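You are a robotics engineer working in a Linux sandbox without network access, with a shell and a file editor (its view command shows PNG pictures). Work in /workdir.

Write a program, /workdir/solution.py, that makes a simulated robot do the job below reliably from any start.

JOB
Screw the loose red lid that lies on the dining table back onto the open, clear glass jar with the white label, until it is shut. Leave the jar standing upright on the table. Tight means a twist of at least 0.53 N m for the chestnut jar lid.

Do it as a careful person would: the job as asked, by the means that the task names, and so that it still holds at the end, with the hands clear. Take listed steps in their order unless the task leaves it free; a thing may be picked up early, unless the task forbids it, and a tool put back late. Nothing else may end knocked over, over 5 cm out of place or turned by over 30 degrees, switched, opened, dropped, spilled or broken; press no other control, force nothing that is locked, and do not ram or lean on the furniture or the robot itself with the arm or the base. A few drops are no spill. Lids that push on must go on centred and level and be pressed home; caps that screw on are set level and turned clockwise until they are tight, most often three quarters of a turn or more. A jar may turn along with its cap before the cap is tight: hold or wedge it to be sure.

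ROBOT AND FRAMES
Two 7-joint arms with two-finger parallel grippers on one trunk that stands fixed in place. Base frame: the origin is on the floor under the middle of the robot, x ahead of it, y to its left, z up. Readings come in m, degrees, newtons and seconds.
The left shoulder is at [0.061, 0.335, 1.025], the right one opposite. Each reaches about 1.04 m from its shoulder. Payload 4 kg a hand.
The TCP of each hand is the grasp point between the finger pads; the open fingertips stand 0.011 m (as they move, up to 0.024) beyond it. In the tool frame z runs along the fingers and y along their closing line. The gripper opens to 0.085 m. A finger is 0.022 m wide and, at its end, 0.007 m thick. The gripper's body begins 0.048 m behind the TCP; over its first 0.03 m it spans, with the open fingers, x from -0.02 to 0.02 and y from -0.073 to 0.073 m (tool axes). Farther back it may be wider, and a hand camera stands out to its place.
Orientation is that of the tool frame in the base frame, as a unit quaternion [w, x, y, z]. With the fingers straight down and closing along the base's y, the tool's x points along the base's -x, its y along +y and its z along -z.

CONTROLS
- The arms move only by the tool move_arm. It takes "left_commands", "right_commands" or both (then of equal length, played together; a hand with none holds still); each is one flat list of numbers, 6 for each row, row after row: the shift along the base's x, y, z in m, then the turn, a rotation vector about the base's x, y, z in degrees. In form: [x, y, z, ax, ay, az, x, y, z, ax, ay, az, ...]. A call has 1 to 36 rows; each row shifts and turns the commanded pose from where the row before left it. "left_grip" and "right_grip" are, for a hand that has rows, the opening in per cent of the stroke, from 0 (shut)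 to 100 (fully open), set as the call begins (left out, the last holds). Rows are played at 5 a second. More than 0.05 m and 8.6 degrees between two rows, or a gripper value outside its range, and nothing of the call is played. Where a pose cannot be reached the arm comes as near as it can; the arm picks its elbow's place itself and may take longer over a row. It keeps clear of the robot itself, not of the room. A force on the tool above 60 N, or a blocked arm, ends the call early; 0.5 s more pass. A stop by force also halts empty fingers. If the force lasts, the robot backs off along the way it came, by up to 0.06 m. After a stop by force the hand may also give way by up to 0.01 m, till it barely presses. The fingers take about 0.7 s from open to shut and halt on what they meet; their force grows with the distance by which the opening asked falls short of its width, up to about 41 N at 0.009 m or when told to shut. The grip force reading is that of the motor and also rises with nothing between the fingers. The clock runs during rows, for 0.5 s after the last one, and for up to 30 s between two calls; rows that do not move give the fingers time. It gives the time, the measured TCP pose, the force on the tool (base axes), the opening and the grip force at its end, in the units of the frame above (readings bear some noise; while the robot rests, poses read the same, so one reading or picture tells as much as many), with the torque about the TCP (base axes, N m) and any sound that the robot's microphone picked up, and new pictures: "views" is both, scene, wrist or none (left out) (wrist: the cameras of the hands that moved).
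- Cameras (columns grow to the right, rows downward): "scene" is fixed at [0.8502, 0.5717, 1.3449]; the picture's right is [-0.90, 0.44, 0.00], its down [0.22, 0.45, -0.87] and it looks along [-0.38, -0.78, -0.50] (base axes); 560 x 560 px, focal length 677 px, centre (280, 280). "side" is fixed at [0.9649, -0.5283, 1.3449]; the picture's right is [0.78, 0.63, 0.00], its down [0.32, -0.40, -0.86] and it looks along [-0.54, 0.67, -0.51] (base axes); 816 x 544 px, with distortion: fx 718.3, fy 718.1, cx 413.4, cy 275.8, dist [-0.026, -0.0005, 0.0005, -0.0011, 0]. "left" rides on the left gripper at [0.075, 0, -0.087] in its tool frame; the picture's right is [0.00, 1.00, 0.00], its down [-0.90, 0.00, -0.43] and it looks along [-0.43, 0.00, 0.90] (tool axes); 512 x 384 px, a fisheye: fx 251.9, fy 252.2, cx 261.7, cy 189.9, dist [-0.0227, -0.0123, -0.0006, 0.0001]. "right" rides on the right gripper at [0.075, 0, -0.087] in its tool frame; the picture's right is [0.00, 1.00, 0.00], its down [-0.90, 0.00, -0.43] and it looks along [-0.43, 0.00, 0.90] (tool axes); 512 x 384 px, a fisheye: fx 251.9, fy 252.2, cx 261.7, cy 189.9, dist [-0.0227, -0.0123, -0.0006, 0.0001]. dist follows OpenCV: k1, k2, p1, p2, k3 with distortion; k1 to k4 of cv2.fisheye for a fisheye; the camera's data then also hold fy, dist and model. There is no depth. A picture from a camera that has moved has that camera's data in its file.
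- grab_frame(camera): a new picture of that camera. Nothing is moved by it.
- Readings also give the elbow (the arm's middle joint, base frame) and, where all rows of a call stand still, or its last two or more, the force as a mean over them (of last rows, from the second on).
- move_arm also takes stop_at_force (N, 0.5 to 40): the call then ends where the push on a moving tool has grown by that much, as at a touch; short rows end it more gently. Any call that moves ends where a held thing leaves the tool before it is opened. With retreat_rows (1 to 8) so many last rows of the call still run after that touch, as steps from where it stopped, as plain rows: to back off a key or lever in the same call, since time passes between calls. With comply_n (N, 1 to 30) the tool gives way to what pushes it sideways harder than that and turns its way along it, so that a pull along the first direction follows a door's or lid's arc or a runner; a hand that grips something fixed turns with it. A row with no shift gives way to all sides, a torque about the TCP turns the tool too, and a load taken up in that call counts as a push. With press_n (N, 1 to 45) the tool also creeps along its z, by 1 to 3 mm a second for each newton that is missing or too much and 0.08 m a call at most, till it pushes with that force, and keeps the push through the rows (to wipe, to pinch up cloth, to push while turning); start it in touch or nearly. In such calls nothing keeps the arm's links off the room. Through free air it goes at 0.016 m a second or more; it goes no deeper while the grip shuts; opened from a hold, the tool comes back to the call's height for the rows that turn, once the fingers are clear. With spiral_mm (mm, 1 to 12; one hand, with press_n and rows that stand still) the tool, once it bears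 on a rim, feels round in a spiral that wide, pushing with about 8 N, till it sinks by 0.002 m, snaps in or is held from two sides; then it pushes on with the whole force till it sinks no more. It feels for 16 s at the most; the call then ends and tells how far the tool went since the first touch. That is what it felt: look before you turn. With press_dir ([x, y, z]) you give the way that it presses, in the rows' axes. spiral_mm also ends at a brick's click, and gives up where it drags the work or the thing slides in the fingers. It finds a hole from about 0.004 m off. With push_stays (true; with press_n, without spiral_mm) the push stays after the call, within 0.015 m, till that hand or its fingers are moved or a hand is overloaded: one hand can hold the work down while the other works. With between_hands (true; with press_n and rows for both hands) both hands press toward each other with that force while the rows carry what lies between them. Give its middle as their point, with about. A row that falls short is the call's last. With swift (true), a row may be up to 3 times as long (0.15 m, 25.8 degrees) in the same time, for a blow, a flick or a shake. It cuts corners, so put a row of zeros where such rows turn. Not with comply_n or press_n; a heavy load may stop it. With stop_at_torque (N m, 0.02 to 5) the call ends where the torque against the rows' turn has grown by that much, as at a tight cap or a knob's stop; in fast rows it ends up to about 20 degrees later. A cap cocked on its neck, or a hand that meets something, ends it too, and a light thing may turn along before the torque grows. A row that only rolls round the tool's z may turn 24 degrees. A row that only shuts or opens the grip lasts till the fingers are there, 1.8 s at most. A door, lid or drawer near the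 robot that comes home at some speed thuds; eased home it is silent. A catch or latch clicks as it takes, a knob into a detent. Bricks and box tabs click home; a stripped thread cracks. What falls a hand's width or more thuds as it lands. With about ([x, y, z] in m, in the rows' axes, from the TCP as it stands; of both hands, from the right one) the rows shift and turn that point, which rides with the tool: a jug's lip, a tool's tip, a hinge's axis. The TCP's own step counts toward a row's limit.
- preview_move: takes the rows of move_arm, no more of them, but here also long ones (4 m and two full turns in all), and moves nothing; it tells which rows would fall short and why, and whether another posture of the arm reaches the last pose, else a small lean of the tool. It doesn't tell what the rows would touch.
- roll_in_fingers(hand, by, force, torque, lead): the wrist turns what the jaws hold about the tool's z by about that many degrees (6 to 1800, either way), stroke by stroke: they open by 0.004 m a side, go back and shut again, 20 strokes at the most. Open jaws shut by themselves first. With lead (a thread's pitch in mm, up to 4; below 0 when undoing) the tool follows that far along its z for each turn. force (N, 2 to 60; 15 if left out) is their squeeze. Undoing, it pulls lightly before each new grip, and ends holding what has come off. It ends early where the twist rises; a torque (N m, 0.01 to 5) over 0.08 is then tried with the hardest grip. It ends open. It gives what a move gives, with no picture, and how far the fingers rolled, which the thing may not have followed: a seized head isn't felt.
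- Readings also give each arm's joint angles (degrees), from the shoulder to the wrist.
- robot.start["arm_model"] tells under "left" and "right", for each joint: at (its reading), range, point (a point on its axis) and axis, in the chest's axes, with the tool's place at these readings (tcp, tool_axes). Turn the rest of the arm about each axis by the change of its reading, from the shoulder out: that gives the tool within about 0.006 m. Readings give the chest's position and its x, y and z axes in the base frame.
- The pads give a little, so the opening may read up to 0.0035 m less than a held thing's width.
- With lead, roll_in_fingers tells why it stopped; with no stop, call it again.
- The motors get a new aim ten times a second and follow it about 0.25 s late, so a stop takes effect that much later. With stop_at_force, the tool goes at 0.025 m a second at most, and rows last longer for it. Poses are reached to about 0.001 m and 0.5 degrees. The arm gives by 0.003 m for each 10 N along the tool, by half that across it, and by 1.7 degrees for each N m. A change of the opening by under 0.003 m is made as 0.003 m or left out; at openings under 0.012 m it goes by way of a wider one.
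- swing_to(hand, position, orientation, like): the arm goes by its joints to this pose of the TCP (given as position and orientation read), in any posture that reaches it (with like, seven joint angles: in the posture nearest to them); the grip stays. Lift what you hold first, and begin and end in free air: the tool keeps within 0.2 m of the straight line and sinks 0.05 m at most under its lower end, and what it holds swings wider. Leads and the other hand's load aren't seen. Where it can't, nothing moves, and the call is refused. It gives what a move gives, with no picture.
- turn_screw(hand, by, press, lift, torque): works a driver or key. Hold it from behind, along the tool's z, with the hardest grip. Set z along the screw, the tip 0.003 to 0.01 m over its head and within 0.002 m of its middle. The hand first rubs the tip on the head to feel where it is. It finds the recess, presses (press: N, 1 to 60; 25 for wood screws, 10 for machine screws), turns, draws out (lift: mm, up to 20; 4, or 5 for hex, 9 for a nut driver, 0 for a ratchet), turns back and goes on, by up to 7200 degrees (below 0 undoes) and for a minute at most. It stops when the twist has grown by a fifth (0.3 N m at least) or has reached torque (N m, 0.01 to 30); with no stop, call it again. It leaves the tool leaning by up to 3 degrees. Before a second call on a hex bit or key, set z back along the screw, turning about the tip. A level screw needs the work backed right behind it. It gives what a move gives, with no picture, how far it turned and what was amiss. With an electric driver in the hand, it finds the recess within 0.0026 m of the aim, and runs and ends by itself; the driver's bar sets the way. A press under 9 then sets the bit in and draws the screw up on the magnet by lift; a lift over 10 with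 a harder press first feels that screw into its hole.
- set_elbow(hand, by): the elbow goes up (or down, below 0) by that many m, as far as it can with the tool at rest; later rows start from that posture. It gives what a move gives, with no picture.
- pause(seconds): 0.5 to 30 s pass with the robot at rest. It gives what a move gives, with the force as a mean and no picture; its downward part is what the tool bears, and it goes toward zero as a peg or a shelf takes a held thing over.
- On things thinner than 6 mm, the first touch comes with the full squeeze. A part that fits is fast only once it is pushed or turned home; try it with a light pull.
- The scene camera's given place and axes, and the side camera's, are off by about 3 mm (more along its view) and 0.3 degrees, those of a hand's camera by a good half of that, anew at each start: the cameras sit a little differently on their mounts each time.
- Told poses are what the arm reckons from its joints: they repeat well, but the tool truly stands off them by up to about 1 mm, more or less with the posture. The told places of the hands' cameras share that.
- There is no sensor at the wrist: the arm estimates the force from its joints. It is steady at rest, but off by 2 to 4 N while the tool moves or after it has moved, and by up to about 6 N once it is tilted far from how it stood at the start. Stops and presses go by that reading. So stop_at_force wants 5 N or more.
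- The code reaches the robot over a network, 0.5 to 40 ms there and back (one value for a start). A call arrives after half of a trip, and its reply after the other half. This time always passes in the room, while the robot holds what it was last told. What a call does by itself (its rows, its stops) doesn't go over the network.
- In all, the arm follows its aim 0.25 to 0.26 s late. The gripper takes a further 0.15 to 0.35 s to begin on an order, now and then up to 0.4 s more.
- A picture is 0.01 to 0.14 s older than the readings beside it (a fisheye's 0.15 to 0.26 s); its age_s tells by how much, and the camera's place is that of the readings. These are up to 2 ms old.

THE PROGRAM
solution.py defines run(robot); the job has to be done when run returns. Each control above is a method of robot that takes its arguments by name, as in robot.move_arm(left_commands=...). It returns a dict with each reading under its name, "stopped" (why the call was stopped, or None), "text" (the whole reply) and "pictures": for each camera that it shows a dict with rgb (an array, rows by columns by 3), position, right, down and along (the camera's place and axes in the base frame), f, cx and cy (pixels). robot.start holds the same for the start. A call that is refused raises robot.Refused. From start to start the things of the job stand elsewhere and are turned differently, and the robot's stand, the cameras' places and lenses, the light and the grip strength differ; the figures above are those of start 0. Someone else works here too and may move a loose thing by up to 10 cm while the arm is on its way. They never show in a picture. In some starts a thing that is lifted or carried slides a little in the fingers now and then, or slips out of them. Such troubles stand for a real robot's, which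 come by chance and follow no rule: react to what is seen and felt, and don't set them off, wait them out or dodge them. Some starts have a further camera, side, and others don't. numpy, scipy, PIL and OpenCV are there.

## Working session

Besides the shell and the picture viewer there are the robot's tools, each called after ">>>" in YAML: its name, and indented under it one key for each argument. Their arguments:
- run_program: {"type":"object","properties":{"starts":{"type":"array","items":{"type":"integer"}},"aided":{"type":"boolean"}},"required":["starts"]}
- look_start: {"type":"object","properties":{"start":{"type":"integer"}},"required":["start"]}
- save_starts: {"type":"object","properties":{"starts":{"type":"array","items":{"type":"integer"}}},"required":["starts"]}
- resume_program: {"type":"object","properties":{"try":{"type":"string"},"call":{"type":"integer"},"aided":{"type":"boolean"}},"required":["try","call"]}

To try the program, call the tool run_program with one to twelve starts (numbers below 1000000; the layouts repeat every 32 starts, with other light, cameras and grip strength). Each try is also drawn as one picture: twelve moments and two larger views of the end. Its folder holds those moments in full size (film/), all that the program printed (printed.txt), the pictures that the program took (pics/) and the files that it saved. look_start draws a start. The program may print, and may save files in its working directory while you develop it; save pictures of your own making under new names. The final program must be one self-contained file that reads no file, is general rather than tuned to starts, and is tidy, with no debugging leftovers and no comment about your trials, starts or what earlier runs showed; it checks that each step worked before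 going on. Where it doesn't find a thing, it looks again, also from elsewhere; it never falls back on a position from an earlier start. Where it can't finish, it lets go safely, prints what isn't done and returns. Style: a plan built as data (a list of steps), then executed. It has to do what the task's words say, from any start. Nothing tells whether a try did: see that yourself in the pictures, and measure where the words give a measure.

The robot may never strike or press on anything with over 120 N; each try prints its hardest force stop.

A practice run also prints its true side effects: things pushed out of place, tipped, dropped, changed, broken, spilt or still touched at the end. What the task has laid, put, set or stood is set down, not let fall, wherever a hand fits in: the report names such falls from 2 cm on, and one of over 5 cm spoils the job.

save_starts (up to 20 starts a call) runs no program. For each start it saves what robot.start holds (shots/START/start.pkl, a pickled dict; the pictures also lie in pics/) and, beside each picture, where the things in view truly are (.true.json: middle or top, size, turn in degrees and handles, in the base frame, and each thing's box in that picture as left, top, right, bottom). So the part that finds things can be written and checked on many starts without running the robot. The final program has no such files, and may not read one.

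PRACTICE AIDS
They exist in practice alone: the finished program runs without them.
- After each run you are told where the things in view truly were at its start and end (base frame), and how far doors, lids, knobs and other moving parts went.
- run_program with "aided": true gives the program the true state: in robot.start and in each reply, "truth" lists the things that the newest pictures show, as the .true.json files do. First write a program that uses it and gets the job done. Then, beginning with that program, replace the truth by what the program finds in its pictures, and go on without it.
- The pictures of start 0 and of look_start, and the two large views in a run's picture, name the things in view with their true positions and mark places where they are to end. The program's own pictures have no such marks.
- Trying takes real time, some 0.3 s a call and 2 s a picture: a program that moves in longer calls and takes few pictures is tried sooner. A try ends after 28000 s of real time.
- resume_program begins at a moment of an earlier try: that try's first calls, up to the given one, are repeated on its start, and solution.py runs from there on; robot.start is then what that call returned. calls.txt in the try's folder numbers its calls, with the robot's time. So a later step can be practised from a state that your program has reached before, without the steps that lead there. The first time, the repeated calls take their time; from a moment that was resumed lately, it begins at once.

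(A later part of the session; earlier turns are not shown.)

```bash
cd /workdir; cat src/e_jar.py src/f_map.py src/g_rig.py
```

```text
# ---------------------------------------------------------------- finding the jar

@dataclass
class Jar:
    """Where the jar stands, and the bearing that its label faces."""
    foot: np.ndarray
    facing: float


def label_edges(jar):
    """Points on the outline of the jar's label, and for each a point just inside the label."""
    arc, rise = np.linspace(-1, 1, 25) * (LABEL_HALF_ARC - 4), np.linspace(LABEL_LOW + 0.003, LABEL_HIGH - 0.003, 7)
    angles = np.r_[arc, arc, [-LABEL_HALF_ARC] * 7, [LABEL_HALF_ARC] * 7]
    heights = np.r_[[LABEL_LOW] * 25, [LABEL_HIGH] * 25, rise, rise]
    level = np.arange(len(angles)) < 50

    def on_wall(a, h):
        return jar.foot + LABEL_RADIUS * toward(jar.facing + a) + h[:, None] * UP

    inward = on_wall(angles - ~level * np.sign(angles) * 6.4, heights + level * np.sign(0.042 - heights) * 0.004)
    onward = on_wall(angles + level * 1.0, heights + ~level * 0.001)
    return on_wall(angles, heights), inward, onward


def label_outline(view, jar):
    """Which outline points show in a view, with their pixels and outward normals."""
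    pixels, inward, onward = (view.project(p) for p in label_edges(jar))
    normals = unit((onward - pixels)[:, ::-1] * [1, -1])
    depth = np.sum(normals * (pixels - inward), 1)
    shown = np.flatnonzero(np.abs(depth) > 0.7)
    return shown, pixels[shown], normals[shown] * np.sign(depth[shown, None])


def fit_jar(views, jar, reaches=(8, 4, 2.5, 2.5)):
    """Fits the label's outline to the edge of the white. Returns the jar and the share that fits."""
    def moved(p):
        return Jar(jar.foot + [p[0], p[1], 0.0], wrap(jar.facing + np.degrees(p[2] / LABEL_RADIUS)))

    change, hits, share = fit_outline(views, lambda p: label_edges(moved(p))[0],
                                      lambda view, p: label_outline(view, moved(p)), "pale", np.zeros(3), reaches)
    return moved(change), share


def label_facing(views, jar):
    """The facing, near the jar's own, at which the label spans the stretch of wall where its long edges show."""
    turns, span = np.arange(-90.0, 91.0), int(LABEL_HALF_ARC)
    outward = toward(jar.facing + turns)
    wall, evidence = jar.foot + LABEL_RADIUS * outward, 0.0
    for view in views:
        squarely = 0.3 + np.abs(outward @ toward(bearing(jar.foot - view.position)))
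        for edge, inward in ((LABEL_LOW, 0.0015), (LABEL_HIGH, -0.0015)):
            inside, outside = (view.project(wall + (edge + h) * UP) for h in (inward, -inward))
            contrast = np.clip(sample(view.pale, inside) - sample(view.pale, outside), 0.0, 0.2) / 0.2
            evidence = evidence + (contrast - 0.5) * squarely * (view.shows(inside) & view.shows(outside))
    totals, turns = np.convolve(evidence, np.ones(2 * span + 1), "valid"), turns[span:-span]
    return wrap(jar.facing + turns[np.argmax(totals - 0.15 * np.abs(turns))])


def refit_jar(views, jar):
    """The best of the fits that start from the jar's place and from facings near its own, and its share."""
    fits = [fit_jar(views, Jar(jar.foot, jar.facing + turn), reaches)
            for turn in (0, -12, 12, -24, 24) for reaches in ((12, 6, 4, 2.5), (5, 3, 2.5))]
    best, share = max(fits, key=lambda fit: fit[1])
    return Jar(best.foot, label_facing(views, Jar(best.foot, jar.facing))), share


def label_scores(view, grid, table, step):
    """For each facing and each place of a grid, how much a view looks like the label of a jar there."""
    heights = (LABEL_LOW - 0.005, LABEL_LOW + 0.004, LABEL_HIGH - 0.004, LABEL_HIGH + 0.005)
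    pixels = [view.project(grid + (table + h) * UP) for h in heights]
    under, low, high, over = (sample(view.pale, p) for p in pixels)
    band = np.clip(np.minimum(low - under, high - over), -0.1, 0.4) * (view.shows(pixels[0]) & view.shows(pixels[3]))
    sight = unit((grid - view.position)[..., :2]).astype(np.float32)
    half = int(LABEL_RADIUS / step) + 2
    offsets = np.stack(np.mgrid[-half:half + 1, -half:half + 1], -1) * step
    wall = np.clip(1 - np.abs(np.linalg.norm(offsets, axis=-1) - LABEL_RADIUS) / step, 0, None)
    angles = np.degrees(np.arctan2(offsets[..., 1], offsets[..., 0]))
    sectors = []
    for facing in FACINGS:
        kernel = wall * np.clip(1 - np.abs(wrap(angles - facing)) / 15, 0, None)
        squarely = np.abs(sight @ toward(facing)[:2].astype(np.float32))
        sectors.append(cv2.filter2D(band, -1, kernel / kernel.sum()) * (0.25 + 0.75 * squarely))
    off = np.abs(wrap(FACINGS[:, None] - FACINGS))
    sectors = np.array(sectors)
    return (np.tensordot((off < 50) / 7, sectors, 1)
            - np.tensordot((off > 65) * (off < 110) / 7, np.maximum(sectors, 0), 1)).astype(np.float32)


def find_jar(views, table, low=AREA_LOW, high=AREA_HIGH, step=0.003):
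    """The open jar within a rectangle on the table, or None."""
    x, y = np.mgrid[low[0]:high[0]:step, low[1]:high[1]:step]
    grid = np.stack([x, y, 0 * x], -1)
    total = 0.0
    for view in views:
        slack = np.ones((2 * int((0.004 if view.fisheye else 0.007) / step) + 1,) * 2)
        total = total + np.array([cv2.dilate(s, slack) + 0.2 * s for s in label_scores(view, grid, table, step)])
    best = total.max(0)
    peaks = np.argwhere(best == cv2.dilate(best, np.ones((int(0.03 / step),) * 2)))
    found = []
    for i, j in sorted(peaks, key=lambda k: -best[k[0], k[1]])[:5]:
        guess = Jar(at_height(grid[i, j], table), FACINGS[total[:, i, j].argmax()])
        fits = [fit_jar([view], guess) for view in views]
        support = sum(max(share - 0.6, 0.0) for jar, share in fits
                      if apart(jar.foot, guess.foot) < 0.015 and abs(wrap(jar.facing - guess.facing)) < 25)
        found.append((support, best[i, j], guess))
    support, score, guess = max(found, key=lambda f: f[0] + f[1])
    return fit_jar(views, guess)[0] if support > 0.3 and support + score > 0.72 else None


def find_axis(view, foot):
    """The jar's foot from the rings that it shows straight from above, and how clearly they show."""
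    spokes = toward(np.arange(0.0, 360.0, 4.0)) * np.arange(0.020, 0.046, 0.0005)[:, None, None]
    middle = foot + 0.04 * UP

    def roundness(offset):
        pixels = view.project(middle + [*offset, 0.0] + spokes)
        slopes = [np.diff(sample(channel, pixels), axis=0) for channel in (view.pale, view.red)]
        return sum(np.sum(np.clip(s, -0.05, 0.05).mean(1) ** 2) for s in slopes)

    best, scores = np.zeros(2), []
    for step, count in ((0.001, 9), (0.0002, 5)):
        offsets = best + step * np.mgrid[-count:count + 1, -count:count + 1].reshape(2, -1).T
        scores.append([roundness(offset) for offset in offsets])
        best = offsets[np.argmax(scores[-1])]
    return foot + [*best, 0.0], max(scores[1]) / np.median(scores[0])


# ---------------------------------------------------------------- the free part of the table

class TableMap:
    """Where the table top is bare, and how far each place is from other things and from the edge."""

    STEP = 0.005

    def __init__(self, views, table, own_things):
        x, y = np.mgrid[AREA_LOW[0]:AREA_HIGH[0]:self.STEP, AREA_LOW[1]:AREA_HIGH[1]:self.STEP]
        self.grid = np.stack([x, y, 0 * x + table], -1)
        from_own = np.min([np.linalg.norm((self.grid - p)[..., :2], axis=-1) for p in own_things], 0)
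        votes, voters = 0, 0
        for view in views:
            pixels = view.project(self.grid)
            seen = view.shows(pixels)
            r, g, b = np.moveaxis(np.log(cv2.blur(sample(view.rgb, pixels), (2, 2)) + 20), -1, 0)
            colour = np.stack([g, r - g, g - b], -1)
            around = colour[seen & (from_own > 0.05) & (from_own < 0.15)]
            if len(around) > 200:
                darker = around[np.argsort(around[:, 0])[len(around) // 10:len(around) // 2]]
                light, reddish, yellowish = np.moveaxis(colour - np.median(darker, 0), -1, 0)
                votes += seen & (light > -0.4) & (light < 0.6) & (np.abs(reddish) < 0.19) & (np.abs(yellowish) < 0.085)
                voters += seen
        own = from_own < 0.045
        agreed = self._joined(own | (votes > 0.55 * voters), own).astype(np.uint8)
        spanned = cv2.morphologyEx(agreed, cv2.MORPH_CLOSE, cv2.getStructuringElement(cv2.MORPH_ELLIPSE, (25, 25)))
        self.bare = self._joined(own | (votes > 0) & (spanned > 0), own)
        before = np.cumsum(self.bare, 0) == 0
        self._to_edge = ndimage.distance_transform_edt(np.pad(self.bare, 1))[1:-1, 1:-1] * self.STEP
        self._to_things = ndimage.distance_transform_edt(self.bare | before) * self.STEP

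    @staticmethod
    def _joined(cells, seeds):
        """The broad stretches of cells that hang together with the seeds, without specks."""
        parts, _ = ndimage.label(ndimage.binary_opening(ndimage.median_filter(cells, 5), np.ones((7, 7))))
        return np.isin(parts, parts[seeds]) & (parts > 0)

    def _at(self, values, points):
        cells = np.round((np.asarray(points)[..., :2] - AREA_LOW) / self.STEP).astype(int)
        cells = np.clip(cells, 0, np.array(values.shape) - 1)
        return values[cells[..., 0], cells[..., 1]]

    def bare_around(self, points):
        return self._at(self._to_edge, points)

    def clear_around(self, points):
        return self._at(self._to_things, points)


# ---------------------------------------------------------------- the robot

class Setback(Exception):
    """A step did not come off."""


class Rig:
    """The robot's controls in terms of poses: pairs of a TCP position and the tool's axes."""

    STILL = [np.zeros(6)]

    def __init__(self, robot):
        self.robot, self.reading = robot, robot.start
        self.models = {hand: ArmModel(robot.start, hand) for hand in HANDS}
        self.cameras = list(robot.start["pictures"])

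    def call(self, control, **arguments):
        try:
            return getattr(self.robot, control)(**arguments)
        except self.robot.Refused as refusal:
            raise Setback(f"{control} was refused: {refusal}") from None

    def pose(self, hand):
        w, x, y, z = self.reading[f"{hand}_orientation"]
        return np.array(self.reading[f"{hand}_position"], float), Rotation.from_quat([x, y, z, w]).as_matrix()

    def width(self, hand):
        return self.reading[f"{hand}_width"]

    def twist(self, hand, holder):
        """The clockwise twist that one hand puts on what the other holds, as a mean of both at rest."""
        self.reading = self.call("pause", seconds=1.0)
        return (self.reading[f"{hand}_ft_torque"][2] - self.reading[f"{holder}_ft_torque"][2]) / 2

    def balls(self, hands=HANDS):
        return np.vstack([balls for hand in hands for balls in (
            arm_balls(self.models[hand], self.reading[f"{hand}_joint angles"]),
            hand_balls(*self.pose(hand), self.width(hand)))])

    def look(self, cameras, hidden=None):
        hidden = self.balls() if hidden is None else hidden
        return [View(name, self.call("grab_frame", camera=name)["pictures"][name], hidden) for name in cameras]

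    def look_closely(self, hand):
        """A hand's view of something so near that only its own fingers can hide it."""
        return self.look([hand], self.balls([hand]))

    def play(self, hand, rows, **options):
        """Plays rows with one hand. Returns why they were stopped, or None."""
        for first in range(0, len(rows), 36):
            commands = {f"{hand}_commands": np.ravel(rows[first:first + 36]).tolist()}
            self.reading = self.call("move_arm", **commands, **options)
            if self.reading["stopped"]:
                break
        return self.reading["stopped"]

    def shift(self, hand, by, turn=(0, 0, 0), speed=0.15, **options):
        """Moves a hand by so much and lets it settle. Returns why it was stopped, or None."""
        count = int(max(np.linalg.norm(by) * 5 / speed, np.linalg.norm(turn) / min(8.0, 60 * speed))) + 1
        return self.play(hand, [np.r_[by, turn] / count] * count + self.STILL * 2, **options)

    def move(self, hand, position, axes, within=0.004, **options):
        """Takes a hand straight to a pose."""
        for _ in range(3):
            now, now_axes = self.pose(hand)
            stopped = self.shift(hand, position - now, turn_between(now_axes, axes), **options)
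            if stopped:
                raise Setback(f"the {hand} hand was stopped: {stopped}")
            miss = np.linalg.norm(position - self.pose(hand)[0])
            if miss < within:
                return
        if miss > 0.004:
            raise Setback(f"the {hand} hand fell short of its aim")

    def swing(self, hand, position, axes):
        """Takes a hand through free air to a pose, with the elbow up."""
        joints = self.models[hand].solve(position, axes)
        if joints is None:
            raise Setback(f"the {hand} hand has no posture for its aim")
        x, y, z, w = Rotation.from_matrix(axes).as_quat().tolist()
        for _ in range(3):
            with suppress(Setback):
                self.reading = self.call("swing_to", hand=hand, position=position.tolist(), orientation=[w, x, y, z],
                                         like=joints.tolist())
                break
        else:
            raise Setback(f"the {hand} hand found no way to its aim")
        self.move(hand, position, axes, within=0.01)

    def grip(self, hand, percent):
        self.play(hand, self.STILL, **{f"{hand}_grip": percent})
```

```bash
cd /workdir; cat src/h_layout.py src/j_run.py; cat faults.py; cat devhook.py
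```

```text
# ---------------------------------------------------------------- choosing hands and places

def side_grasp(foot, heading, back=0.0):
    """The pose that takes the jar from the side, or stands that far back from it."""
    axes = tool_axes(heading, 10.0)
    return foot + 0.047 * UP - back * axes[:, 2], axes


def top_grasp(centre, heading, lean=0.0, above=0.0):
    """The pose that takes the lid from above with the fingertips just short of its lower edge."""
    axes = tool_axes(heading, 90.0 - lean)
    tips = centre + (0.0025 - LID_HEIGHT / 2 + FINGER_HALF_WIDTH * np.sin(np.radians(lean))) * UP
    return tips - FINGERTIPS * axes[:, 2] + above * UP, axes


def jar_balls(foot):
    return np.array([[*(foot + h * UP), JAR_RADIUS + 0.002] for h in (0.025, 0.05, 0.075)])


def gap(a, b):
    """The least distance between two sets of balls."""
    return float(np.min(cdist(a[:, :3], b[:, :3]) - a[:, 3:] - b[:, 3]))


@dataclass
class Layout:
    """Which hand does what, and where."""
    holder: str
    turner: str
    fetch_heading: float
    spot: np.ndarray
    heading: float
    lid_spot: np.ndarray = None


class Planner:
    """Finds grasps and places that the arms reach and that keep clear of other things."""

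    def __init__(self, models, table_map, table):
        self.models, self.map, self.table = models, table_map, table
        self.swerve = 0.0

    def reaches(self, hand, *poses):
        return all(self.models[hand].solve(*pose) is not None for pose in poses)

    def clearance(self, balls):
        low = balls[balls[:, 2] - balls[:, 3] < self.table + 0.12]
        return float(np.min(self.map.clear_around(low) - low[:, 3], initial=1.0))

    def side_heading(self, hand, foot, wish=None):
        """The heading from which a hand best takes the jar, or None."""
        wish = bearing(foot - self.models[hand].shoulder) + self.swerve if wish is None else wish

        def cost(heading):
            room = min(self.clearance(hand_balls(*side_grasp(foot, heading, back), OPEN)) for back in (0.0, CLOSE_BY))
            return 2000 * max(0.025 - room, 0.0) + abs(heading - wish)

        return next((h for h in sorted(wish + np.arange(-45.0, 46.0, 5.0), key=cost)
                     if self.reaches(hand, side_grasp(foot, h), side_grasp(foot, h, STANDOFF))), None)

    def lid_grasp(self, hand, centre, others, leans=(0.0,)):
        """The heading and lean with which a hand takes the lid past other balls, or None."""
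        out = bearing(centre - self.models[hand].shoulder)
        for lean in leans:
            def room(heading):
                balls = np.vstack([hand_balls(*top_grasp(centre, heading, lean, up), OPEN) for up in (0.0, 0.05, 0.1)])
                return min(gap(balls, others), self.clearance(balls) + 0.03)

            rooms = {out + turn: room(out + turn) for turn in np.arange(-90.0, 91.0, 15.0) if lean == 0 or abs(turn) < 50}
            for heading in sorted(rooms, key=lambda h: 3000 * max(0.03 - rooms[h], 0.0) + abs(h - out))[:5]:
                if rooms[heading] > 0.008 and self.reaches(hand, *(top_grasp(centre, heading, lean, up) for up in (0.0, 0.12))):
                    return heading, lean
        return None

    def places(self, start, bare, margin):
        """Bare places that can be got to in a straight line from the start, the nearest and roomiest first."""
        places = self.map.grid[::3, ::3].reshape(-1, 3)
        places = places[self.map.bare_around(places) > bare]
        way = np.linspace(start, places, 12)
        needed = np.minimum(margin, self.map.bare_around(start) - 0.005)
        places = places[(self.map.bare_around(way) >= needed).all(0)]
        cost = np.linalg.norm(places - start, axis=1) + 3 * np.maximum(0.10 - self.map.bare_around(places), 0.0)
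        return places[np.argsort(cost)]

    def turns_at(self, hand, foot, heading):
        centre = foot + LID_ON_RIM * UP
        return self.reaches(hand, top_grasp(centre, heading, above=0.07),
                            *(top_grasp(centre, heading + turn) for turn in (-STROKE / 2, STROKE / 2)))

    def work_spot(self, holder, turner, foot):
        """Where the jar is to stand while the lid goes on, and the holder's heading there."""
        near = [p for p in [foot, *self.places(foot, 0.065, 0.05)] if apart(p, self.models[turner].shoulder) < 0.69]
        for spot in near[:40]:
            heading = self.side_heading(holder, spot)
            if heading is not None and self.turns_at(turner, spot, heading):
                return spot, heading
        return None

    def lid_spot(self, layout, foot, lid):
        """Where the lid is to lie meanwhile: out of the holder's way and in the turner's straight reach."""
        ways = np.linspace([*foot, layout.fetch_heading], [*layout.spot, layout.heading], 16)
        lanes = np.array([w[:3] - back * toward(w[3]) for w in ways for back in np.arange(0.0, 0.36, 0.04)])
        held = np.vstack([hand_balls(*side_grasp(layout.spot, layout.heading), 2 * JAR_RADIUS), jar_balls(layout.spot)])
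        places = self.places(at_height(lid, self.table), 0.055, 0.04)
        places = sorted(places, key=lambda p: apart(p, lid) + 2 * apart(p, layout.spot))
        tried = 0
        for place in [lid, *(at_height(p, lid[2]) for p in places)]:
            if np.min(cdist([place[:2]], lanes[:, :2])) < 0.11 or apart(place, self.models[layout.turner].shoulder) > 0.70:
                continue
            lifted = np.linspace(at_height(place, self.table), layout.spot, 8) + (LID_ON_RIM + HOVER) * UP
            over = np.vstack([hand_balls(*top_grasp(p, layout.heading), 2 * LID_RADIUS) for p in lifted])
            if gap(over, held) < 0.008 or min(apart(p, foot) for p in np.linspace(lid, place, 12)) < min(0.1, apart(lid, foot)):
                continue
            if self.lid_grasp(layout.turner, place, held + [0, 0, 0, 0.012]):
                return place
            tried += 1
            if tried > 60:
                break
        return None

    def headings(self, hand, jar, goal):
        """The headings with which a hand takes the jar and sets it down, so that it stands as the goal does."""
        turn = np.clip(wrap(goal.facing - jar.facing), -60, 60)
        there = self.side_heading(hand, goal.foot)
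        here = None if there is None else self.side_heading(hand, jar.foot, there - turn)
        if here is None:
            raise Setback("the jar cannot be carried to its first place")
        turned = self.side_heading(hand, goal.foot, here + turn)
        return here, there if turned is None else turned

    def carrier(self, foot, place):
        """A hand that reaches the jar both where it stands and at another place, and its heading here."""
        for hand in sorted(HANDS, key=lambda h: apart(place, self.models[h].shoulder)):
            heading = self.side_heading(hand, foot)
            if heading is not None and self.side_heading(hand, place) is not None:
                return hand, heading
        raise Setback("neither hand reaches the jar")

    def layout(self, foot, lid, lid_on):
        """The layout with the shortest way for the jar."""
        layouts = []
        for holder, turner in (HANDS, HANDS[::-1]):
            fetch_heading = self.side_heading(holder, foot)
            work = None if fetch_heading is None else self.work_spot(holder, turner, foot)
            if work:
                layouts.append(Layout(holder, turner, fetch_heading, *work))
        for layout in sorted(layouts, key=lambda l: apart(l.spot, foot)):
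            layout.lid_spot = self.lid_spot(layout, foot, at_height(lid, self.table + LID_HEIGHT / 2))
            if layout.lid_spot is not None and (lid_on or self.lid_grasp(layout.turner, lid, jar_balls(foot), LEANS)):
                return layout
        raise Setback("there is no place where both hands can work on the jar")
# ---------------------------------------------------------------- the plan

def make_plan(job, swerve):
    """The steps that are left to do, as (name, action, arguments)."""
    job.planner.swerve = swerve
    if job.tight and job.at_home():
        return []
    if job.tight:
        holder, heading = job.planner.carrier(job.jar.foot, job.home.foot)
        plan = [("come up to the jar", job.approach_jar, (holder, heading))]
    else:
        layout = job.planner.layout(job.jar.foot, job.lid, job.lid_on)
        holder, turner, heading = layout.holder, layout.turner, layout.heading
        plan = [] if job.table_felt else [("feel the table's height", job.feel_table, (turner,))]
        if not job.lid_on and apart(layout.lid_spot, job.lid) > 0.001:
            plan += [("put the lid aside", job.put_lid_aside, (turner, layout.lid_spot))]
        if plan:
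            plan += [("make room for the other hand", job.stand_by, (turner,))]
        if apart(layout.spot, job.jar.foot) > 0.001:
            plan += [("take the jar", job.take_jar, (holder, layout.fetch_heading)),
                     ("bring the jar within reach", job.move_jar, (holder, layout.spot, heading))]
        plan += [("hold the jar", job.take_jar, (holder, heading))]
        if job.askew:
            plan += [("take the lid off again", job.take_lid_off, (turner, heading, layout.lid_spot))]
        if job.askew or not job.lid_on:
            plan += [("find the jar's mouth", job.measure_jar, (turner, heading)),
                     ("take the lid", job.take_lid, (turner,)),
                     ("set the lid on the jar", job.seat_lid, (turner, heading))]
        plan += [("centre the hand on the lid", job.centre_on_lid, (turner, heading)),
                 ("screw the lid tight", job.screw, (turner, holder, heading)),
                 ("take the turning hand away", job.stand_by, (turner,)),
                 ("let go of the jar", job.release_jar, (holder, heading))]
    return plan + [("put the jar back", job.return_jar, (holder,)),
                   ("take the holding hand away", job.stand_by, (holder,))]


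def execute(plan):
    for name, action, arguments in plan:
        try:
            action(*arguments)
        except Setback as setback:
            raise Setback(f"{name}: {setback}") from None


def run(robot):
    job = Job(robot)
    for swerve in SWERVES:
        try:
            execute([("look over the table", job.survey, ())])
            execute(make_plan(job, swerve))
            print("Done: the lid is tight and the jar stands in its place.")
            return
        except Setback as setback:
            print(f"Setback - {setback}")
            job.let_go()
    print("Not done: " + ("the jar is shut, but not back as it stood." if job.tight else "the lid is not screwed tight."))

# ---- injected faults (dev only)
_F = dict(done=False)
_line_up, _sits, _measure = Job.line_up, Job.sits, Job.measure_jar
def _f_line_up(self, hand, heading, height):
    if not _F['done']:
        if FAULT == 'drop_way':
            _F['done'] = True; self.rig.shift(hand, 0.25 * at_height(self.axis - self.rig.pose(hand)[0], 0)); self.rig.grip(hand, 100); self.rig.grip(hand, 0)
        if FAULT.startswith('drop_at'):
            _F['done'] = True; _line_up(self, hand, heading, height); self.rig.shift(hand, float(FAULT[7:]) * 1e-3 * toward(heading + 20)); self.rig.grip(hand, 100); self.rig.grip(hand, 0)
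        if FAULT.startswith('offset'):
            _F['done'] = True; self.axis = self.axis + float(FAULT[6:]) * 1e-3 * toward(heading + 50)
        if FAULT.startswith('tilt') and height < LID_ON_RIM + 0.01:
            _line_up(self, hand, heading, height); p, a = self.rig.pose(hand)
            self.rig.move(hand, p, turn_by(float(FAULT[4:]) * a[:, 1]) @ a); return
    return _line_up(self, hand, heading, height)
def _f_sits(self, hand):
    r = _sits(self, hand)
    if FAULT.startswith('tilt') and not _F['done']:
        _F['done'] = True; self.rig.shift(hand, np.zeros(3), -40 * UP, speed=0.08, stop_at_torque=0.8); return True
    return r
Job.line_up, Job.sits = _f_line_up, _f_sits
_screw = Job.screw
def _f_screw(self, hand, holder, heading):
    if FAULT == 'undo' and not _F['done']:
        _F['done'] = True; self.stroke(hand, holder, heading); self.stroke(hand, holder, heading); self.askew = True; raise Setback('injected')
    return _screw(self, hand, holder, heading)
Job.screw = _f_screw

# ---- dev only
import pickle, traceback, time as _time
_print = print
np.set_printoptions(precision=4, suppress=True, linewidth=220)
_LOG = open('log.txt', 'w'); _DATA = []; _S = dict(tag='', truth={}, clock=0.0)
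def log(*a): _LOG.write(' '.join(map(str, a)) + '\n'); _LOG.flush()
def mark(tag): _S['tag'] = tag
def _truth(r):
    for t in r.get('truth') or []: _S['truth'][t['name']] = t
    return ' | '.join('%s %s y%.0f t%s' % (t['name'][9:], t['centre'], t['yaw'], t['tilt']) for t in r.get('truth') or [] if t['name'].startswith('chestnut jar'))
class _Spy:
    def __init__(s, robot): s.r = robot; s.start = robot.start; s.Refused = robot.Refused; s.n = 0; _truth(robot.start)
    def __getattr__(s, name):
        def call(**kw):
            s.n += 1
            try: r = getattr(s.r, name)(**kw)
            except s.r.Refused as e:
                log('  #%d' % s.n, name, 'REFUSED', e); raise
            hs = [h for h in HANDS if h + '_commands' in kw or kw.get('hand') == h] or (HANDS if name == 'pause' else [])
            txt = ''
            for h in hs:
                if h + '_commands' in kw:
                    rows = np.reshape(kw[h + '_commands'], (-1, 6)); txt += ' d%s n%d' % (np.round(rows.sum(0) * [1e3, 1e3, 1e3, 1, 1, 1], 1), len(rows))
                w, x, y, z = r[h + '_orientation']; R = Rotation.from_quat([x, y, z, w]).as_matrix()
                txt += ' %s p%s hd%.1f pt%.1f rl%.1f F%s T%s w%.4f' % (h[0], np.array(r[h + '_position']), bearing(R[:, 1]) + 90, np.degrees(np.arctan2(-R[2, 2], R[2, 0])), np.degrees(R[2, 1]), np.array(r[h + '_wrist_force']), np.array(r[h + '_ft_torque']), r[h + '_width'])
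                if name == 'swing_to' or 'press_n' in kw: txt += ' q%s' % np.round(r[h + '_joint angles'])
            opts = {k: v for k, v in kw.items() if not k.endswith('commands') and k not in ('hand', 'position', 'orientation', 'like')}
            _S['clock'] = r.get('clock', _S['clock'])
            log('  #%d t%.1f' % (s.n, _S['clock']), name[:5], opts or '', txt, ('STOP ' + r['stopped']) if r.get('stopped') else '', r.get('sound') or '', _truth(r))
            if name == 'grab_frame': _S['pic'] = r['pictures']
            return r
        return call
_look = Rig.look
def _spy_look(self, cameras, hidden=None):
    out = []
    for c in cameras:
        out += _look(self, [c], hidden)
        _DATA.append(dict(tag=_S['tag'], cam=c, n=self.robot.n, pic=_S['pic'][c], balls=self.balls() if hidden is None else hidden, truth=dict(_S['truth']), poses={h: self.pose(h) for h in HANDS}, widths={h: self.width(h) for h in HANDS}))
    return out
Rig.look = _spy_look
def _trace(name):
    f = getattr(Job, name)
    def g(self, *a, **k):
        old = _S['tag']; mark(name)
        if not name.startswith(('check', 'recognise')): log('>', name, *[x for x in a if not isinstance(x, (list, np.ndarray)) or np.size(x) < 4])
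        try: r = f(self, *a, **k)
        except Setback as e:
            log('!!', name, e); raise
        finally: mark(old)
        if name.startswith(('check', 'recognise', 'measure')): log('=', name, r, 'jar', self.jar and self.jar.foot, self.jar and round(self.jar.facing), 'lid', self.lid, 'axis', self.axis if name == 'measure_jar' else '')
        if name == 'feel_table': log('== table', self.table)
        if name == 'return_jar': log('== home', self.home, self.jar, self.lid_height(a[0]))
        if name in ('sits', 'centre_on_lid', 'screw', 'stroke'): log('==', name, r, 'height %.4f turned %.1f' % (self.lid_height(a[0]), self.turned), 'off', self.lid - self.axis if name == 'sits' else '')
        return r
    setattr(Job, name, g)
for _n in list(vars(Job)):
    if not _n.startswith('_') and callable(getattr(Job, _n)) and _n not in ('holds', 'travel', 'lower', 'open_hand', 'close_on', 'watch', 'lid_height', 'at_home', 'grip_lid', 'lid_grasp', 'follow_lid'): _trace(_n)
_run = run
def run(robot):
    try: _run(_Spy(robot))
    except Exception: _print(traceback.format_exc()[-600:])
    finally: pickle.dump(_DATA, open('data.pkl', 'wb'))
```

```bash
cd /workdir; cat src/i_job.py
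```

```text
# ---------------------------------------------------------------- the steps

class Job:
    """What is known of the jar and the lid, and the steps that act on them."""

    def __init__(self, robot):
        self.rig = Rig(robot)
        self.first_views = [View(name, picture, self.rig.balls()) for name, picture in robot.start["pictures"].items()]
        self.table = self.planner = self.jar = self.home = self.lid = None
        self.table_felt = self.lid_on = self.askew = self.tight = False
        self.turned = 0.0     # how far the lid has been turned on the jar
        self.taken_at = {}    # for a hand that grips something, the pose in which it took it
        self.table_seen = {}  # for a hand, the table's height as its camera has it
        self.axis = None      # the jar's foot as the turning hand's camera has it

    # ---- looking

    def watch(self, hand, aim, farthest=0.56):
        """Takes a hand to where its camera overlooks a place on the table."""
        model = self.rig.models[hand]
        heading, distance = bearing(aim - model.shoulder), apart(aim, model.shoulder)
        out = np.clip(distance - 0.28, 0.42, farthest)
        position = at_height(model.shoulder + out * toward(heading), aim[2] + 0.26)
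        pitch = np.clip(np.degrees(np.arctan2(0.36, distance - out)) - 20, 25, 75)
        while pitch < 75 and model.solve(position, tool_axes(heading, pitch - 3)) is None:
            pitch += 5
        self.rig.swing(hand, position, tool_axes(heading, pitch))

    def recognise(self, views):
        """Finds the lid and the jar anew in the views, and tells whether both were there."""
        lid = find_lid(views)
        if lid is None:
            return False
        table = lid[2] - LID_HEIGHT / 2 if self.table is None else self.table
        self.lid, self.lid_on = lid, lid[2] > table + LID_TIGHT - 0.02
        if self.lid_on:
            self.follow_lid(views)
            return True
        self.askew, self.tight, self.turned = False, False, 0.0
        jar = find_jar(views, table)
        self.jar = jar or self.jar
        return jar is not None

    def follow_lid(self, views):
        """Places the jar under the lid that is on it, unless its label shows that a loose lid lies off it."""
        jar, share = refit_jar(views, Jar(at_height(self.lid, self.table), self.jar.facing))
        if share < 0.6 or apart(jar.foot, self.lid) > 0.01:
            reach = 0.01 if self.turned else 0.03
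            jar = find_jar(views, self.table, self.lid - reach, self.lid + reach, 0.002)
        if jar and not self.turned and apart(jar.foot, self.lid) > 0.008:
            self.jar, self.askew = jar, True
        else:
            self.jar = Jar(at_height(self.lid, self.table), (jar or self.jar).facing)

    def survey(self):
        """Looks over the table, from further places if need be, until the lid and the jar are found."""
        if self.table is None:
            self.recognise(self.first_views)
        known = [p for p in (self.jar and self.jar.foot, self.lid) if p is not None]
        level = known[0][2] if known else np.mean(TABLE_HEIGHTS) + 0.05
        aims = [at_height(np.mean(known, 0), level)] if known else []
        aims += [at_height(np.mean([AREA_LOW, AREA_HIGH], 0) + [0.0, y], level) for y in (0.0, -0.3, 0.3)]
        views = self.first_views if self.table is None else []
        for aim in aims:
            for hand in sorted(HANDS, key=lambda h: apart(aim, self.rig.models[h].shoulder)):
                self.watch(hand, aim)
            views = [view for view in views if view.name in HANDS] + self.rig.look(self.rig.cameras)
            if self.recognise(views):
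                break
        else:
            raise Setback("the lid and the jar were not both found")
        if self.table is None:
            self.table = self.jar.foot[2]
            self.planner = Planner(self.rig.models, TableMap(views, self.table, [self.lid, self.jar.foot]), self.table)

    def check_jar(self, hand):
        """Corrects the jar's place with a hand's camera, and returns by how much."""
        rig, before = self.rig, self.jar
        views = rig.look([hand])
        if self.lid_on:
            self.check_lid(hand)
            self.follow_lid(views)
            return apart(self.jar.foot, before.foot)
        jar, share = refit_jar(views, before)
        if share < 0.6:
            views += rig.look([name for name in rig.cameras if name != hand])
            jar = find_jar(views, self.table, before.foot - 0.03, before.foot + 0.03, 0.002)
        if jar is None or apart(jar.foot, before.foot) > 0.02:
            raise Setback("the jar is no longer where it stood")
        self.jar = jar
        return apart(jar.foot, before.foot)

    def check_lid(self, hand):
        """Corrects the level lid's place with a hand's camera, and returns by how much."""
        lid, _, share = fit_lid(self.rig.look_closely(hand), lambda p: (p, UP), self.lid)
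        if share < 0.55 or np.linalg.norm(lid - self.lid) > 0.02:
            raise Setback("the lid is no longer where it lay")
        change, self.lid = apart(lid, self.lid), lid
        return change

    def lid_height(self, hand):
        """How high over the table a hand's camera has just seen the lid's centre."""
        return self.lid[2] - self.table_seen.get(hand, self.table)

    def check_held_lid(self, hand):
        """The centre of the gripped lid in the tool's axes, and its tilt about the closing line."""
        position, axes = self.rig.pose(hand)

        def pose(centre, rise=0.0):
            return position + axes @ centre, turn_by(np.degrees(rise / LID_RADIUS) * axes[:, 1]) @ -axes[:, 2]

        views = self.rig.look_closely(hand)
        found, _, share = fit_lid(views, lambda p: pose(p[:3], p[3]), [0.0, 0.0, FINGERTIPS - 0.005, 0.0], 24)
        if share < 0.7 or not self.holds(hand):
            raise Setback("the lid is not in the fingers as it should be")
        tilt = np.degrees(found[3] / LID_RADIUS)
        return (found[:3], tilt) if abs(tilt) > 3 else (fit_lid(views, pose, found[:3], 4)[0], 0.0)

    def measure_jar(self, hand, heading):
        """Brings a hand's camera straight over the jar to find its axis."""
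        axes, axis = tool_axes(heading, 90.0), self.jar.foot
        position = axis + 0.205 * UP - CAMERA_OUT * toward(heading)
        for _ in range(6):
            self.travel(hand, position, axes)
            view = self.rig.look_closely(hand)[0]
            axis, clearness = find_axis(view, axis)
            if clearness > 2.0 and apart(axis, view.position) < 0.003:
                self.axis = axis
                return
            position = position + at_height(axis - view.position, 0.0)
        raise Setback("the jar's mouth could not be made out")

    # ---- holding and carrying

    def travel(self, hand, position, axes):
        """Takes a hand to a pose over the top of what stands on the table."""
        now, now_axes = self.rig.pose(hand)
        level = self.table + OVERHEAD
        if apart(now, position) > 0.03:
            if now[2] < level - 0.005:
                self.rig.move(hand, at_height(now, level), now_axes, within=0.01)
            if position[2] < level:
                self.rig.move(hand, at_height(position, level), axes, within=0.01, speed=0.2)
        self.rig.move(hand, position, axes)

    def holds(self, hand):
        return 0.064 < self.rig.width(hand) < 0.075

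    def close_on(self, hand, thing):
        self.rig.grip(hand, 0)
        if not self.holds(hand):
            raise Setback(f"the fingers did not close on the {thing}")
        self.taken_at[hand] = self.rig.pose(hand)

    def open_hand(self, hand):
        self.rig.grip(hand, 100)
        self.taken_at.pop(hand, None)
        if self.rig.width(hand) < OPEN - 0.004:
            raise Setback(f"the {hand} hand did not open")

    def lower(self, hand, height):
        """Lowers a hand to a height, or until what it holds is borne."""
        for _ in range(2):
            if not self.rig.shift(hand, (height - self.rig.pose(hand)[0][2]) * UP, speed=0.02, stop_at_force=10):
                break

    def carry(self, hand, thing, by, turn=0.0):
        """Carries what a hand holds just over the table, sets it down and lets go."""
        position, axes = self.rig.pose(hand)
        lifted = position + CARRY_HEIGHT * UP
        for goal in ((lifted, axes), (lifted + at_height(by, 0.0), turn_by(turn * UP) @ axes)):
            self.rig.move(hand, *goal, speed=0.08)
            if not self.holds(hand):
                raise Setback(f"the {thing} slipped out of the fingers")
        self.lower(hand, position[2])
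        self.open_hand(hand)

    def stand_by(self, hand):
        """Lifts an open hand clear and has it watch the jar."""
        rise = self.table + 0.17 - self.rig.pose(hand)[0][2]
        if rise > 0:
            self.rig.shift(hand, rise * UP, speed=0.12)
        self.watch(hand, self.jar.foot, farthest=0.48)

    def set_down(self, hand):
        """Takes what a hand holds back down to the height from which it was taken."""
        if hand in self.taken_at and self.holds(hand):
            position, axes = self.taken_at[hand]
            if self.rig.pose(hand)[0][2] > position[2] + 0.03:
                self.travel(hand, position + CARRY_HEIGHT * UP, axes)
            self.lower(hand, position[2])

    def let_go(self):
        """Sets down whatever is held, opens both hands and takes them clear, the upper one first."""
        if self.table is not None:
            for hand in sorted(HANDS, key=lambda h: self.rig.pose(h)[1][2, 2]):
                for action in (self.set_down, self.open_hand, self.stand_by):
                    with suppress(Setback):
                        action(hand)

    # ---- the jar

    def approach_jar(self, hand, heading):
        """Brings an open hand up to the jar from the side, with an eye on it."""
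        rig = self.rig
        position, axes = rig.pose(hand)
        if np.linalg.norm(position - side_grasp(self.jar.foot, heading)[0]) > 0.10 or abs(wrap(bearing(axes[:, 2]) - heading)) > 50:
            position, axes = side_grasp(self.jar.foot, heading, STANDOFF)
            self.travel(hand, at_height(position, self.table + OVERHEAD), tool_axes(heading, 35.0))
            rig.move(hand, position, axes, speed=0.12)
            self.check_jar(hand)
        for _ in range(4):
            rig.move(hand, *side_grasp(self.jar.foot, heading, CLOSE_BY), speed=0.08)
            if self.check_jar(hand) < 0.004:
                return
        raise Setback("the jar does not keep still")

    def take_jar(self, hand, heading):
        self.approach_jar(hand, heading)
        self.rig.move(hand, *side_grasp(self.jar.foot, heading), speed=0.06)
        self.close_on(hand, "jar")
        self.home = self.home or self.jar

    def release_jar(self, hand, heading):
        self.open_hand(hand)
        self.approach_jar(hand, heading)

    def move_jar(self, hand, place, heading):
        """Carries the gripped jar to a place, where the hand has that heading, and lets go."""
        turn = wrap(heading - bearing(self.rig.pose(hand)[1][:, 2]))
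        self.carry(hand, "jar", place - self.jar.foot, turn)
        self.jar = Jar(at_height(place, self.table), wrap(self.jar.facing + turn))
        if self.lid_on:
            self.lid = at_height(place, self.lid[2])

    def at_home(self, degrees=22):
        return apart(self.jar.foot, self.home.foot) < 0.025 and abs(wrap(self.jar.facing - self.home.facing)) < degrees

    def return_jar(self, hand):
        """Puts the shut jar back where and as it first stood, and sees that it stands upright."""
        for _ in range(2):
            if not self.at_home(12):
                here, there = self.planner.headings(hand, self.jar, self.home)
                self.take_jar(hand, here)
                self.move_jar(hand, self.home.foot, there)
                self.approach_jar(hand, there)
        if abs(self.lid_height(hand) - LID_TIGHT) > 0.01:
            raise Setback("the shut jar does not stand upright")
        if not self.at_home():
            raise Setback("the jar does not stand as it first did")

    # ---- the lid

    def lid_grasp(self, hand, centre, leans=(0.0,)):
        """The heading and lean with which a hand reaches the lid on the table, past the jar and its holder."""
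        others = [jar_balls(self.jar.foot), *(self.rig.balls([other]) for other in self.taken_at if other != hand)]
        grasp = self.planner.lid_grasp(hand, centre, np.vstack(others), leans)
        if grasp is None:
            raise Setback("the lid's place on the table cannot be reached")
        return grasp

    def approach_lid(self, hand, leans):
        """Brings an open hand down over the lid, with an eye on it. Returns the grasp's heading and lean."""
        grasp = self.lid_grasp(hand, self.lid, leans)
        if np.linalg.norm(self.rig.pose(hand)[0] - self.lid) > 0.06:
            self.travel(hand, *top_grasp(self.lid, *grasp, 0.12))
            self.check_lid(hand)
        for _ in range(4):
            self.rig.move(hand, *top_grasp(self.lid, *grasp, 0.03))
            if self.check_lid(hand) < 0.003:
                return grasp
        raise Setback("the lid does not keep still")

    def feel_table(self, hand):
        """Measures the table's height by a light touch of the fingertips on either side of the lid."""
        heading, lean = self.approach_lid(hand, LEANS)
        self.rig.move(hand, *top_grasp(self.lid, heading, lean, 0.004), speed=0.08)
        self.lower(hand, self.lid[2] - 0.012)
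        position, axes = self.rig.pose(hand)
        table = position[2] + OPEN_FINGERTIPS * axes[2, 2] - FINGER_HALF_WIDTH * abs(axes[2, 0])
        self.rig.shift(hand, 0.03 * UP)
        if abs(self.lid[2] - LID_HEIGHT / 2 - table) > 0.009:
            raise Setback("the table was not felt where it was seen")
        self.table = self.planner.table = table
        self.jar, self.table_felt = Jar(at_height(self.jar.foot, table), self.jar.facing), True

    def take_lid(self, hand, leans=(0.0,)):
        """Grips the lid on the table by its edge."""
        grasp = self.approach_lid(hand, leans)
        self.rig.move(hand, *top_grasp(at_height(self.lid, self.table + LID_HEIGHT / 2), *grasp), speed=0.05, within=0.002)
        self.close_on(hand, "lid")

    def put_lid_aside(self, hand, place):
        self.take_lid(hand, LEANS)
        self.carry(hand, "lid", place - self.lid)
        self.lid = at_height(place, self.lid[2])
        self.rig.shift(hand, 0.06 * UP)
        self.check_lid(hand)

    def line_up(self, hand, heading, height):
        """Holds the lid level over the jar's axis, with its centre that high over the table."""
        centre, tilt = self.check_held_lid(hand)
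        if abs(centre[0]) > 0.012 or abs(tilt) > 20:
            raise Setback("the lid has slid too far in the fingers")
        axes = tool_axes(heading, 90.0)
        axes = turn_by(-tilt * axes[:, 1]) @ axes
        aim = at_height(self.axis, self.table_seen[hand] + height)
        for _ in range(4):
            self.rig.move(hand, aim - axes @ centre, axes, speed=0.06)
            position, now_axes = self.rig.pose(hand)
            if apart(position + now_axes @ centre, aim) < 0.0006 or height > LID_ON_RIM + 0.01:
                break

    def seat_lid(self, hand, heading):
        """Lifts the gripped lid over the jar and sets it level onto the neck."""
        rig = self.rig
        position, axes = rig.pose(hand)
        self.table_seen[hand] = (position + axes @ self.check_held_lid(hand)[0])[2] - LID_HEIGHT / 2
        rig.move(hand, position + (LID_ON_RIM - LID_HEIGHT / 2 + HOVER) * UP, axes, speed=0.1)
        for attempt in range(4):
            self.line_up(hand, heading, LID_ON_RIM + HOVER)
            self.line_up(hand, heading, LID_ON_RIM + 0.005)
            self.lower(hand, rig.pose(hand)[0][2] - (LID_ON_RIM - LID_SEATED) - 0.007)
            if attempt and not self.sits(hand):
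                rig.play(hand, rig.STILL * 5, press_n=8, spiral_mm=4)
            if self.sits(hand):
                self.lid_on = True
                self.open_hand(hand)
                return
            rig.shift(hand, HOVER * UP, speed=0.05)
            self.measure_jar(hand, heading)
        raise Setback("the lid would not go onto the neck")

    def sits(self, hand):
        """Whether the gripped lid has sunk level onto the neck."""
        centre, tilt = self.check_held_lid(hand)
        position, axes = self.rig.pose(hand)
        self.lid = position + axes @ centre
        lean = np.degrees(np.arccos(np.clip((turn_by(tilt * axes[:, 1]) @ -axes[:, 2])[2], -1, 1)))
        return self.lid_height(hand) < LID_SEATED + 0.003 and lean < 4

    def centre_on_lid(self, hand, heading):
        """Finds the seated lid's centre from both ends of the stroke, which shows up the camera's own offset."""
        seen, turns = [], (-STROKE / 2, STROKE / 2)
        self.travel(hand, *top_grasp(self.lid, heading, above=0.025))
        for turn in turns:
            self.rig.move(hand, *top_grasp(self.lid, heading + turn, above=0.025), speed=0.3)
            self.check_lid(hand)
            seen.append(self.lid)
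        sights = np.vstack([np.hstack([np.eye(2), turn_by(turn * UP)[:2, :2]]) for turn in turns])
        solved = np.linalg.solve(sights, np.ravel([p[:2] for p in seen]))
        self.lid = at_height(solved[:2], np.mean(seen, 0)[2])
        if self.lid_height(hand) > LID_SEATED + 0.004:
            self.askew = True
            raise Setback("the lid lies on the rim")

    def grip_lid(self, hand, heading):
        """Grips the lid on the jar's neck, with the hand at that heading."""
        position, axes = top_grasp(at_height(self.lid, self.table + max(LID_SEATED - LEAD * self.turned / 360, LID_TIGHT)), heading)
        self.rig.move(hand, position, axes, within=0.0015, speed=0.06 if self.rig.pose(hand)[0][2] > position[2] + 0.01 else 0.3)
        self.close_on(hand, "lid")

    def stroke(self, hand, holder, heading):
        """Turns the lid clockwise by one stroke, or until it is tight. Returns the twist at the end."""
        rig = self.rig
        self.grip_lid(hand, heading + STROKE / 2)
        idle, before = rig.twist(hand, holder), self.turned
        rig.play(hand, [np.r_[-5 * LEAD / 360 * UP, -5 * UP]] * int(STROKE / 5), press_n=5, stop_at_torque=0.6)
        for _ in range(int(STROKE / 2)):
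            twist = rig.twist(hand, holder) - idle
            angle = wrap(heading + STROKE / 2 - bearing(rig.pose(hand)[1][:, 0]))
            self.turned = before + angle
            if twist > TIGHT or angle > STROKE + (6 if twist > 0.3 else -3):
                break
            rig.shift(hand, np.zeros(3), -2 * UP)
        self.open_hand(hand)
        if not self.holds(holder):
            raise Setback("the jar has left the holding hand")
        return twist

    def screw(self, hand, holder, heading):
        """Turns the lid, stroke by stroke, until both hands feel it tight, and sees that it has come down."""
        if any(self.stroke(hand, holder, heading) > 0.85 * TIGHT for _ in range(9)):
            self.rig.move(hand, *top_grasp(self.lid, heading, above=0.025), speed=0.3)
            self.check_lid(hand)
            self.tight = self.turned > 200 or self.lid_height(hand) < (LID_SEATED + LID_TIGHT) / 2
        if not self.tight:
            self.askew = True
            raise Setback("the lid does not run down its thread")

    def take_lid_off(self, hand, heading, place):
        """Undoes a lid that sits badly and lays it on the table."""
        rig = self.rig
        self.travel(hand, *top_grasp(self.lid, heading, above=0.03))
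        self.check_lid(hand)
        for _ in range(int(np.ceil(min(self.turned, 360) / STROKE))):
            self.grip_lid(hand, heading - STROKE / 2)
            rig.shift(hand, np.zeros(3), STROKE * UP, speed=0.08)
            self.open_hand(hand)
            self.turned = max(min(self.turned, 360) - STROKE, 0.0)
        rig.move(hand, *top_grasp(self.lid, heading), speed=0.06)
        self.close_on(hand, "lid")
        rig.move(hand, *top_grasp(self.lid, heading, above=HOVER), speed=0.03, stop_at_force=15)
        self.lid_on = self.askew = False
        self.taken_at[hand] = top_grasp(place, *self.lid_grasp(hand, place))
        self.set_down(hand)
        self.open_hand(hand)
        self.lid = place
        rig.shift(hand, 0.06 * UP)
        self.check_lid(hand)
```

```bash
cd /workdir; cat build.py; cat sm.py; python3 build.py dev fault=drop_at15; tail -5 solution.py; ls runs | tail -12
```

```text
import glob,sys
parts=sorted(glob.glob('/workdir/src/[a-y]_*.py'))
if 'exp' in sys.argv: parts=[p for p in parts if not p.endswith('j_run.py')]+['/workdir/src/z_exp.py']
s='\n\n\n'.join(open(p).read().strip('\n') for p in parts)+'\n'
if 'dev' in sys.argv or 'exp' in sys.argv: s+=open('/workdir/devhook.py').read()
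for a in sys.argv:
    if a.startswith('fault='): s+='FAULT = %r\n'%a[6:]+open('/workdir/faults.py').read()
compile(s,'solution.py','exec')
open('/workdir/solution.py','w').write(s); print(len(s.splitlines()),'lines')
import sys,glob,re
for r in sorted(glob.glob('/workdir/runs/%s_start*'%sys.argv[1])):
    L=open(r+'/log.txt').read().split('\n')
    o=[]
    for l in L:
        if l.startswith('== sits'): o.append('sits %s %s off%s'%(l.split()[2][0],l.split()[4],re.sub(r'\s+',' ',l[l.index('['):])[:17]))
        if l.startswith('== table'): o.append('tab%.4f'%float(l.split()[2]))
        if l.startswith('> move_jar'): o.append('mv')
        if l.startswith('== centre'): o.append('c'+l.split()[4])
        if l.startswith('== stroke'): o.append('%.2f'%float(l.split()[2]))
        if l.startswith('== screw'): o.append('h%s t%s'%(l.split()[4],l.split()[6]))
        if l.startswith('!!') and not (o and o[-1].startswith('!!')): o.append('!!'+l.split()[1])
        if 'STOP' in l and 'stop_at' not in l: o.append('STOP'+l.split()[0])
    T=[re.findall(r'jar \[(.*?)\] y(-?\d+)',l) for l in L]; T=[t[0] for t in T if t]
    g=[re.findall(r'jar \[(.*?)\] y(-?\d+)',L[i-1]) for i,l in enumerate(L) if l.startswith(('> move_jar','> measure_jar'))]; g=[t[0] for t in g if t]
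    if g: o.append('home d%.0fmm %d°'%(1e3*sum((a-b)**2 for a,b in zip(eval(g[0][0]),eval(T[-1][0])))**.5,(int(T[-1][1])-int(g[0][1])+180)%360-180))
    print(r.split('start')[-1],' '.join(o))
1308 lines
def _f_screw(self, hand, holder, heading):
    if FAULT == 'undo' and not _F['done']:
        _F['done'] = True; self.stroke(hand, holder, heading); self.stroke(hand, holder, heading); self.askew = True; raise Setback('injected')
    return _screw(self, hand, holder, heading)
Job.screw = _f_screw
020_start3
020_start30
020_start31
020_start32
021_start1001
021_start1002
021_start1003
021_start1004
022_start1003
022_start26
022_start29
022_start30
```

>>> run_program:
  starts: [2,7,20]
  aided: true

```text
start 2: the program ran to its end; ended at 1266 s after 781 calls; force stops 0; side effects: nut jar/cap tipped; nut jar was pushed out of place; picture: runs/023_start2/film.png
truly, at the start (base frame, m): chestnut jar middle [0.761, -0.086, 0.8], turned 151.0 degrees; chestnut jar lid middle [0.742, 0.036, 0.757], turned -45.0 degrees
truly, at the end (base frame, m): chestnut jar middle [0.685, 0.057, 0.8], turned 167.0 degrees; chestnut jar lid middle [0.731, 0.164, 0.757], turned -21.0 degrees
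truly, parts that move: cartridge lock lever slides from 0 (shut) to 24 (open) mm: 0 at the start, 0 to 0 on the way, 0 at the end; table stove knob turns from 0 (shut) to 140 (open) degrees: 0 at the start, 0 to 0 on the way, 0 at the end; cartridge cover turns from 0 (shut) to 110 (open) degrees: -0 at the start, -0 to -0 on the way, -0 at the end
Setback - set the lid on the jar: the lid is not in the fingers as it should be
Setback - set the lid on the jar: the lid would not go onto the neck
Setback - set the lid on the jar: the lid would not go onto the neck
Setback - set the lid on the jar: the lid would not go onto the neck
Setback - set the lid on the jar: the lid would not go onto the neck
Setback - set the lid on the jar: the lid would not go onto the neck
Setback - set the lid on the jar: the lid would not go onto the neck
Setback - set the lid on the jar: the lid would not go onto the neck
Not done: the lid is not screwed tight.

start 7: the program ran to its end; ended at 1116 s after 680 calls; force stops 0; side effects: nut jar/cap tipped; picture: runs/023_start7/film.png
truly, at the start (base frame, m): chestnut jar middle [0.684, -0.053, 0.8], turned 157.0 degrees
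truly, at the end (base frame, m): chestnut jar middle [0.684, 0.059, 0.8], turned 167.0 degrees; chestnut jar lid middle [0.724, 0.165, 0.757], turned 5.0 degrees
truly, parts that move: cartridge lock lever slides from 0 (shut) to 24 (open) mm: 0 at the start, 0 to 0 on the way, 0 at the end; table stove knob turns from 0 (shut) to 140 (open) degrees: 0 at the start, 0 to 0 on the way, 0 at the end; cartridge cover turns from 0 (shut) to 110 (open) degrees: -0 at the start, -0 to -0 on the way, -0 at the end
Setback - put the lid aside: the left hand was stopped: stopped in row 10 (left hand): the held thing left the tool; the commanded pose is now the measured one
Setback - set the lid on the jar: the lid is not in the fingers as it should be
Setback - set the lid on the jar: the left hand fell short of its aim
Setback - set the lid on the jar: the lid would not go onto the neck
Setback - set the lid on the jar: the lid would not go onto the neck
Setback - set the lid on the jar: the lid would not go onto the neck
Setback - set the lid on the jar: the lid would not go onto the neck
Setback - set the lid on the jar: the lid would not go onto the neck
Not done: the lid is not screwed tight.

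start 20: the program ran to its end; ended at 317 s after 204 calls; force stops 0; side effects: none; picture: runs/023_start20/film.png
truly, at the start (base frame, m): chestnut jar middle [0.897, -0.07, 0.8], turned 148.0 degrees; chestnut jar lid middle [0.636, 0.212, 0.757], turned -45.0 degrees
truly, at the end (base frame, m): chestnut jar middle [0.9, -0.071, 0.8], turned 140.0 degrees; chestnut jar lid middle [0.9, -0.071, 0.846], turned -98.0 degrees; cartridge lock lever middle [0.781, 0.395, 0.808], slid to 0.0 (shut 0.0, open 0.024)
truly, parts that move: cartridge lock lever slides from 0 (shut) to 24 (open) mm: 0 at the start, 0 to 0 on the way, 0 at the end; table stove knob turns from 0 (shut) to 140 (open) degrees: 0 at the start, 0 to 0 on the way, 0 at the end; cartridge cover turns from 0 (shut) to 110 (open) degrees: -0 at the start, -0 to -0 on the way, -0 at the end
Setback - set the lid on the jar: the lid is not in the fingers as it should be
Done: the lid is tight and the jar stands in its place.
```

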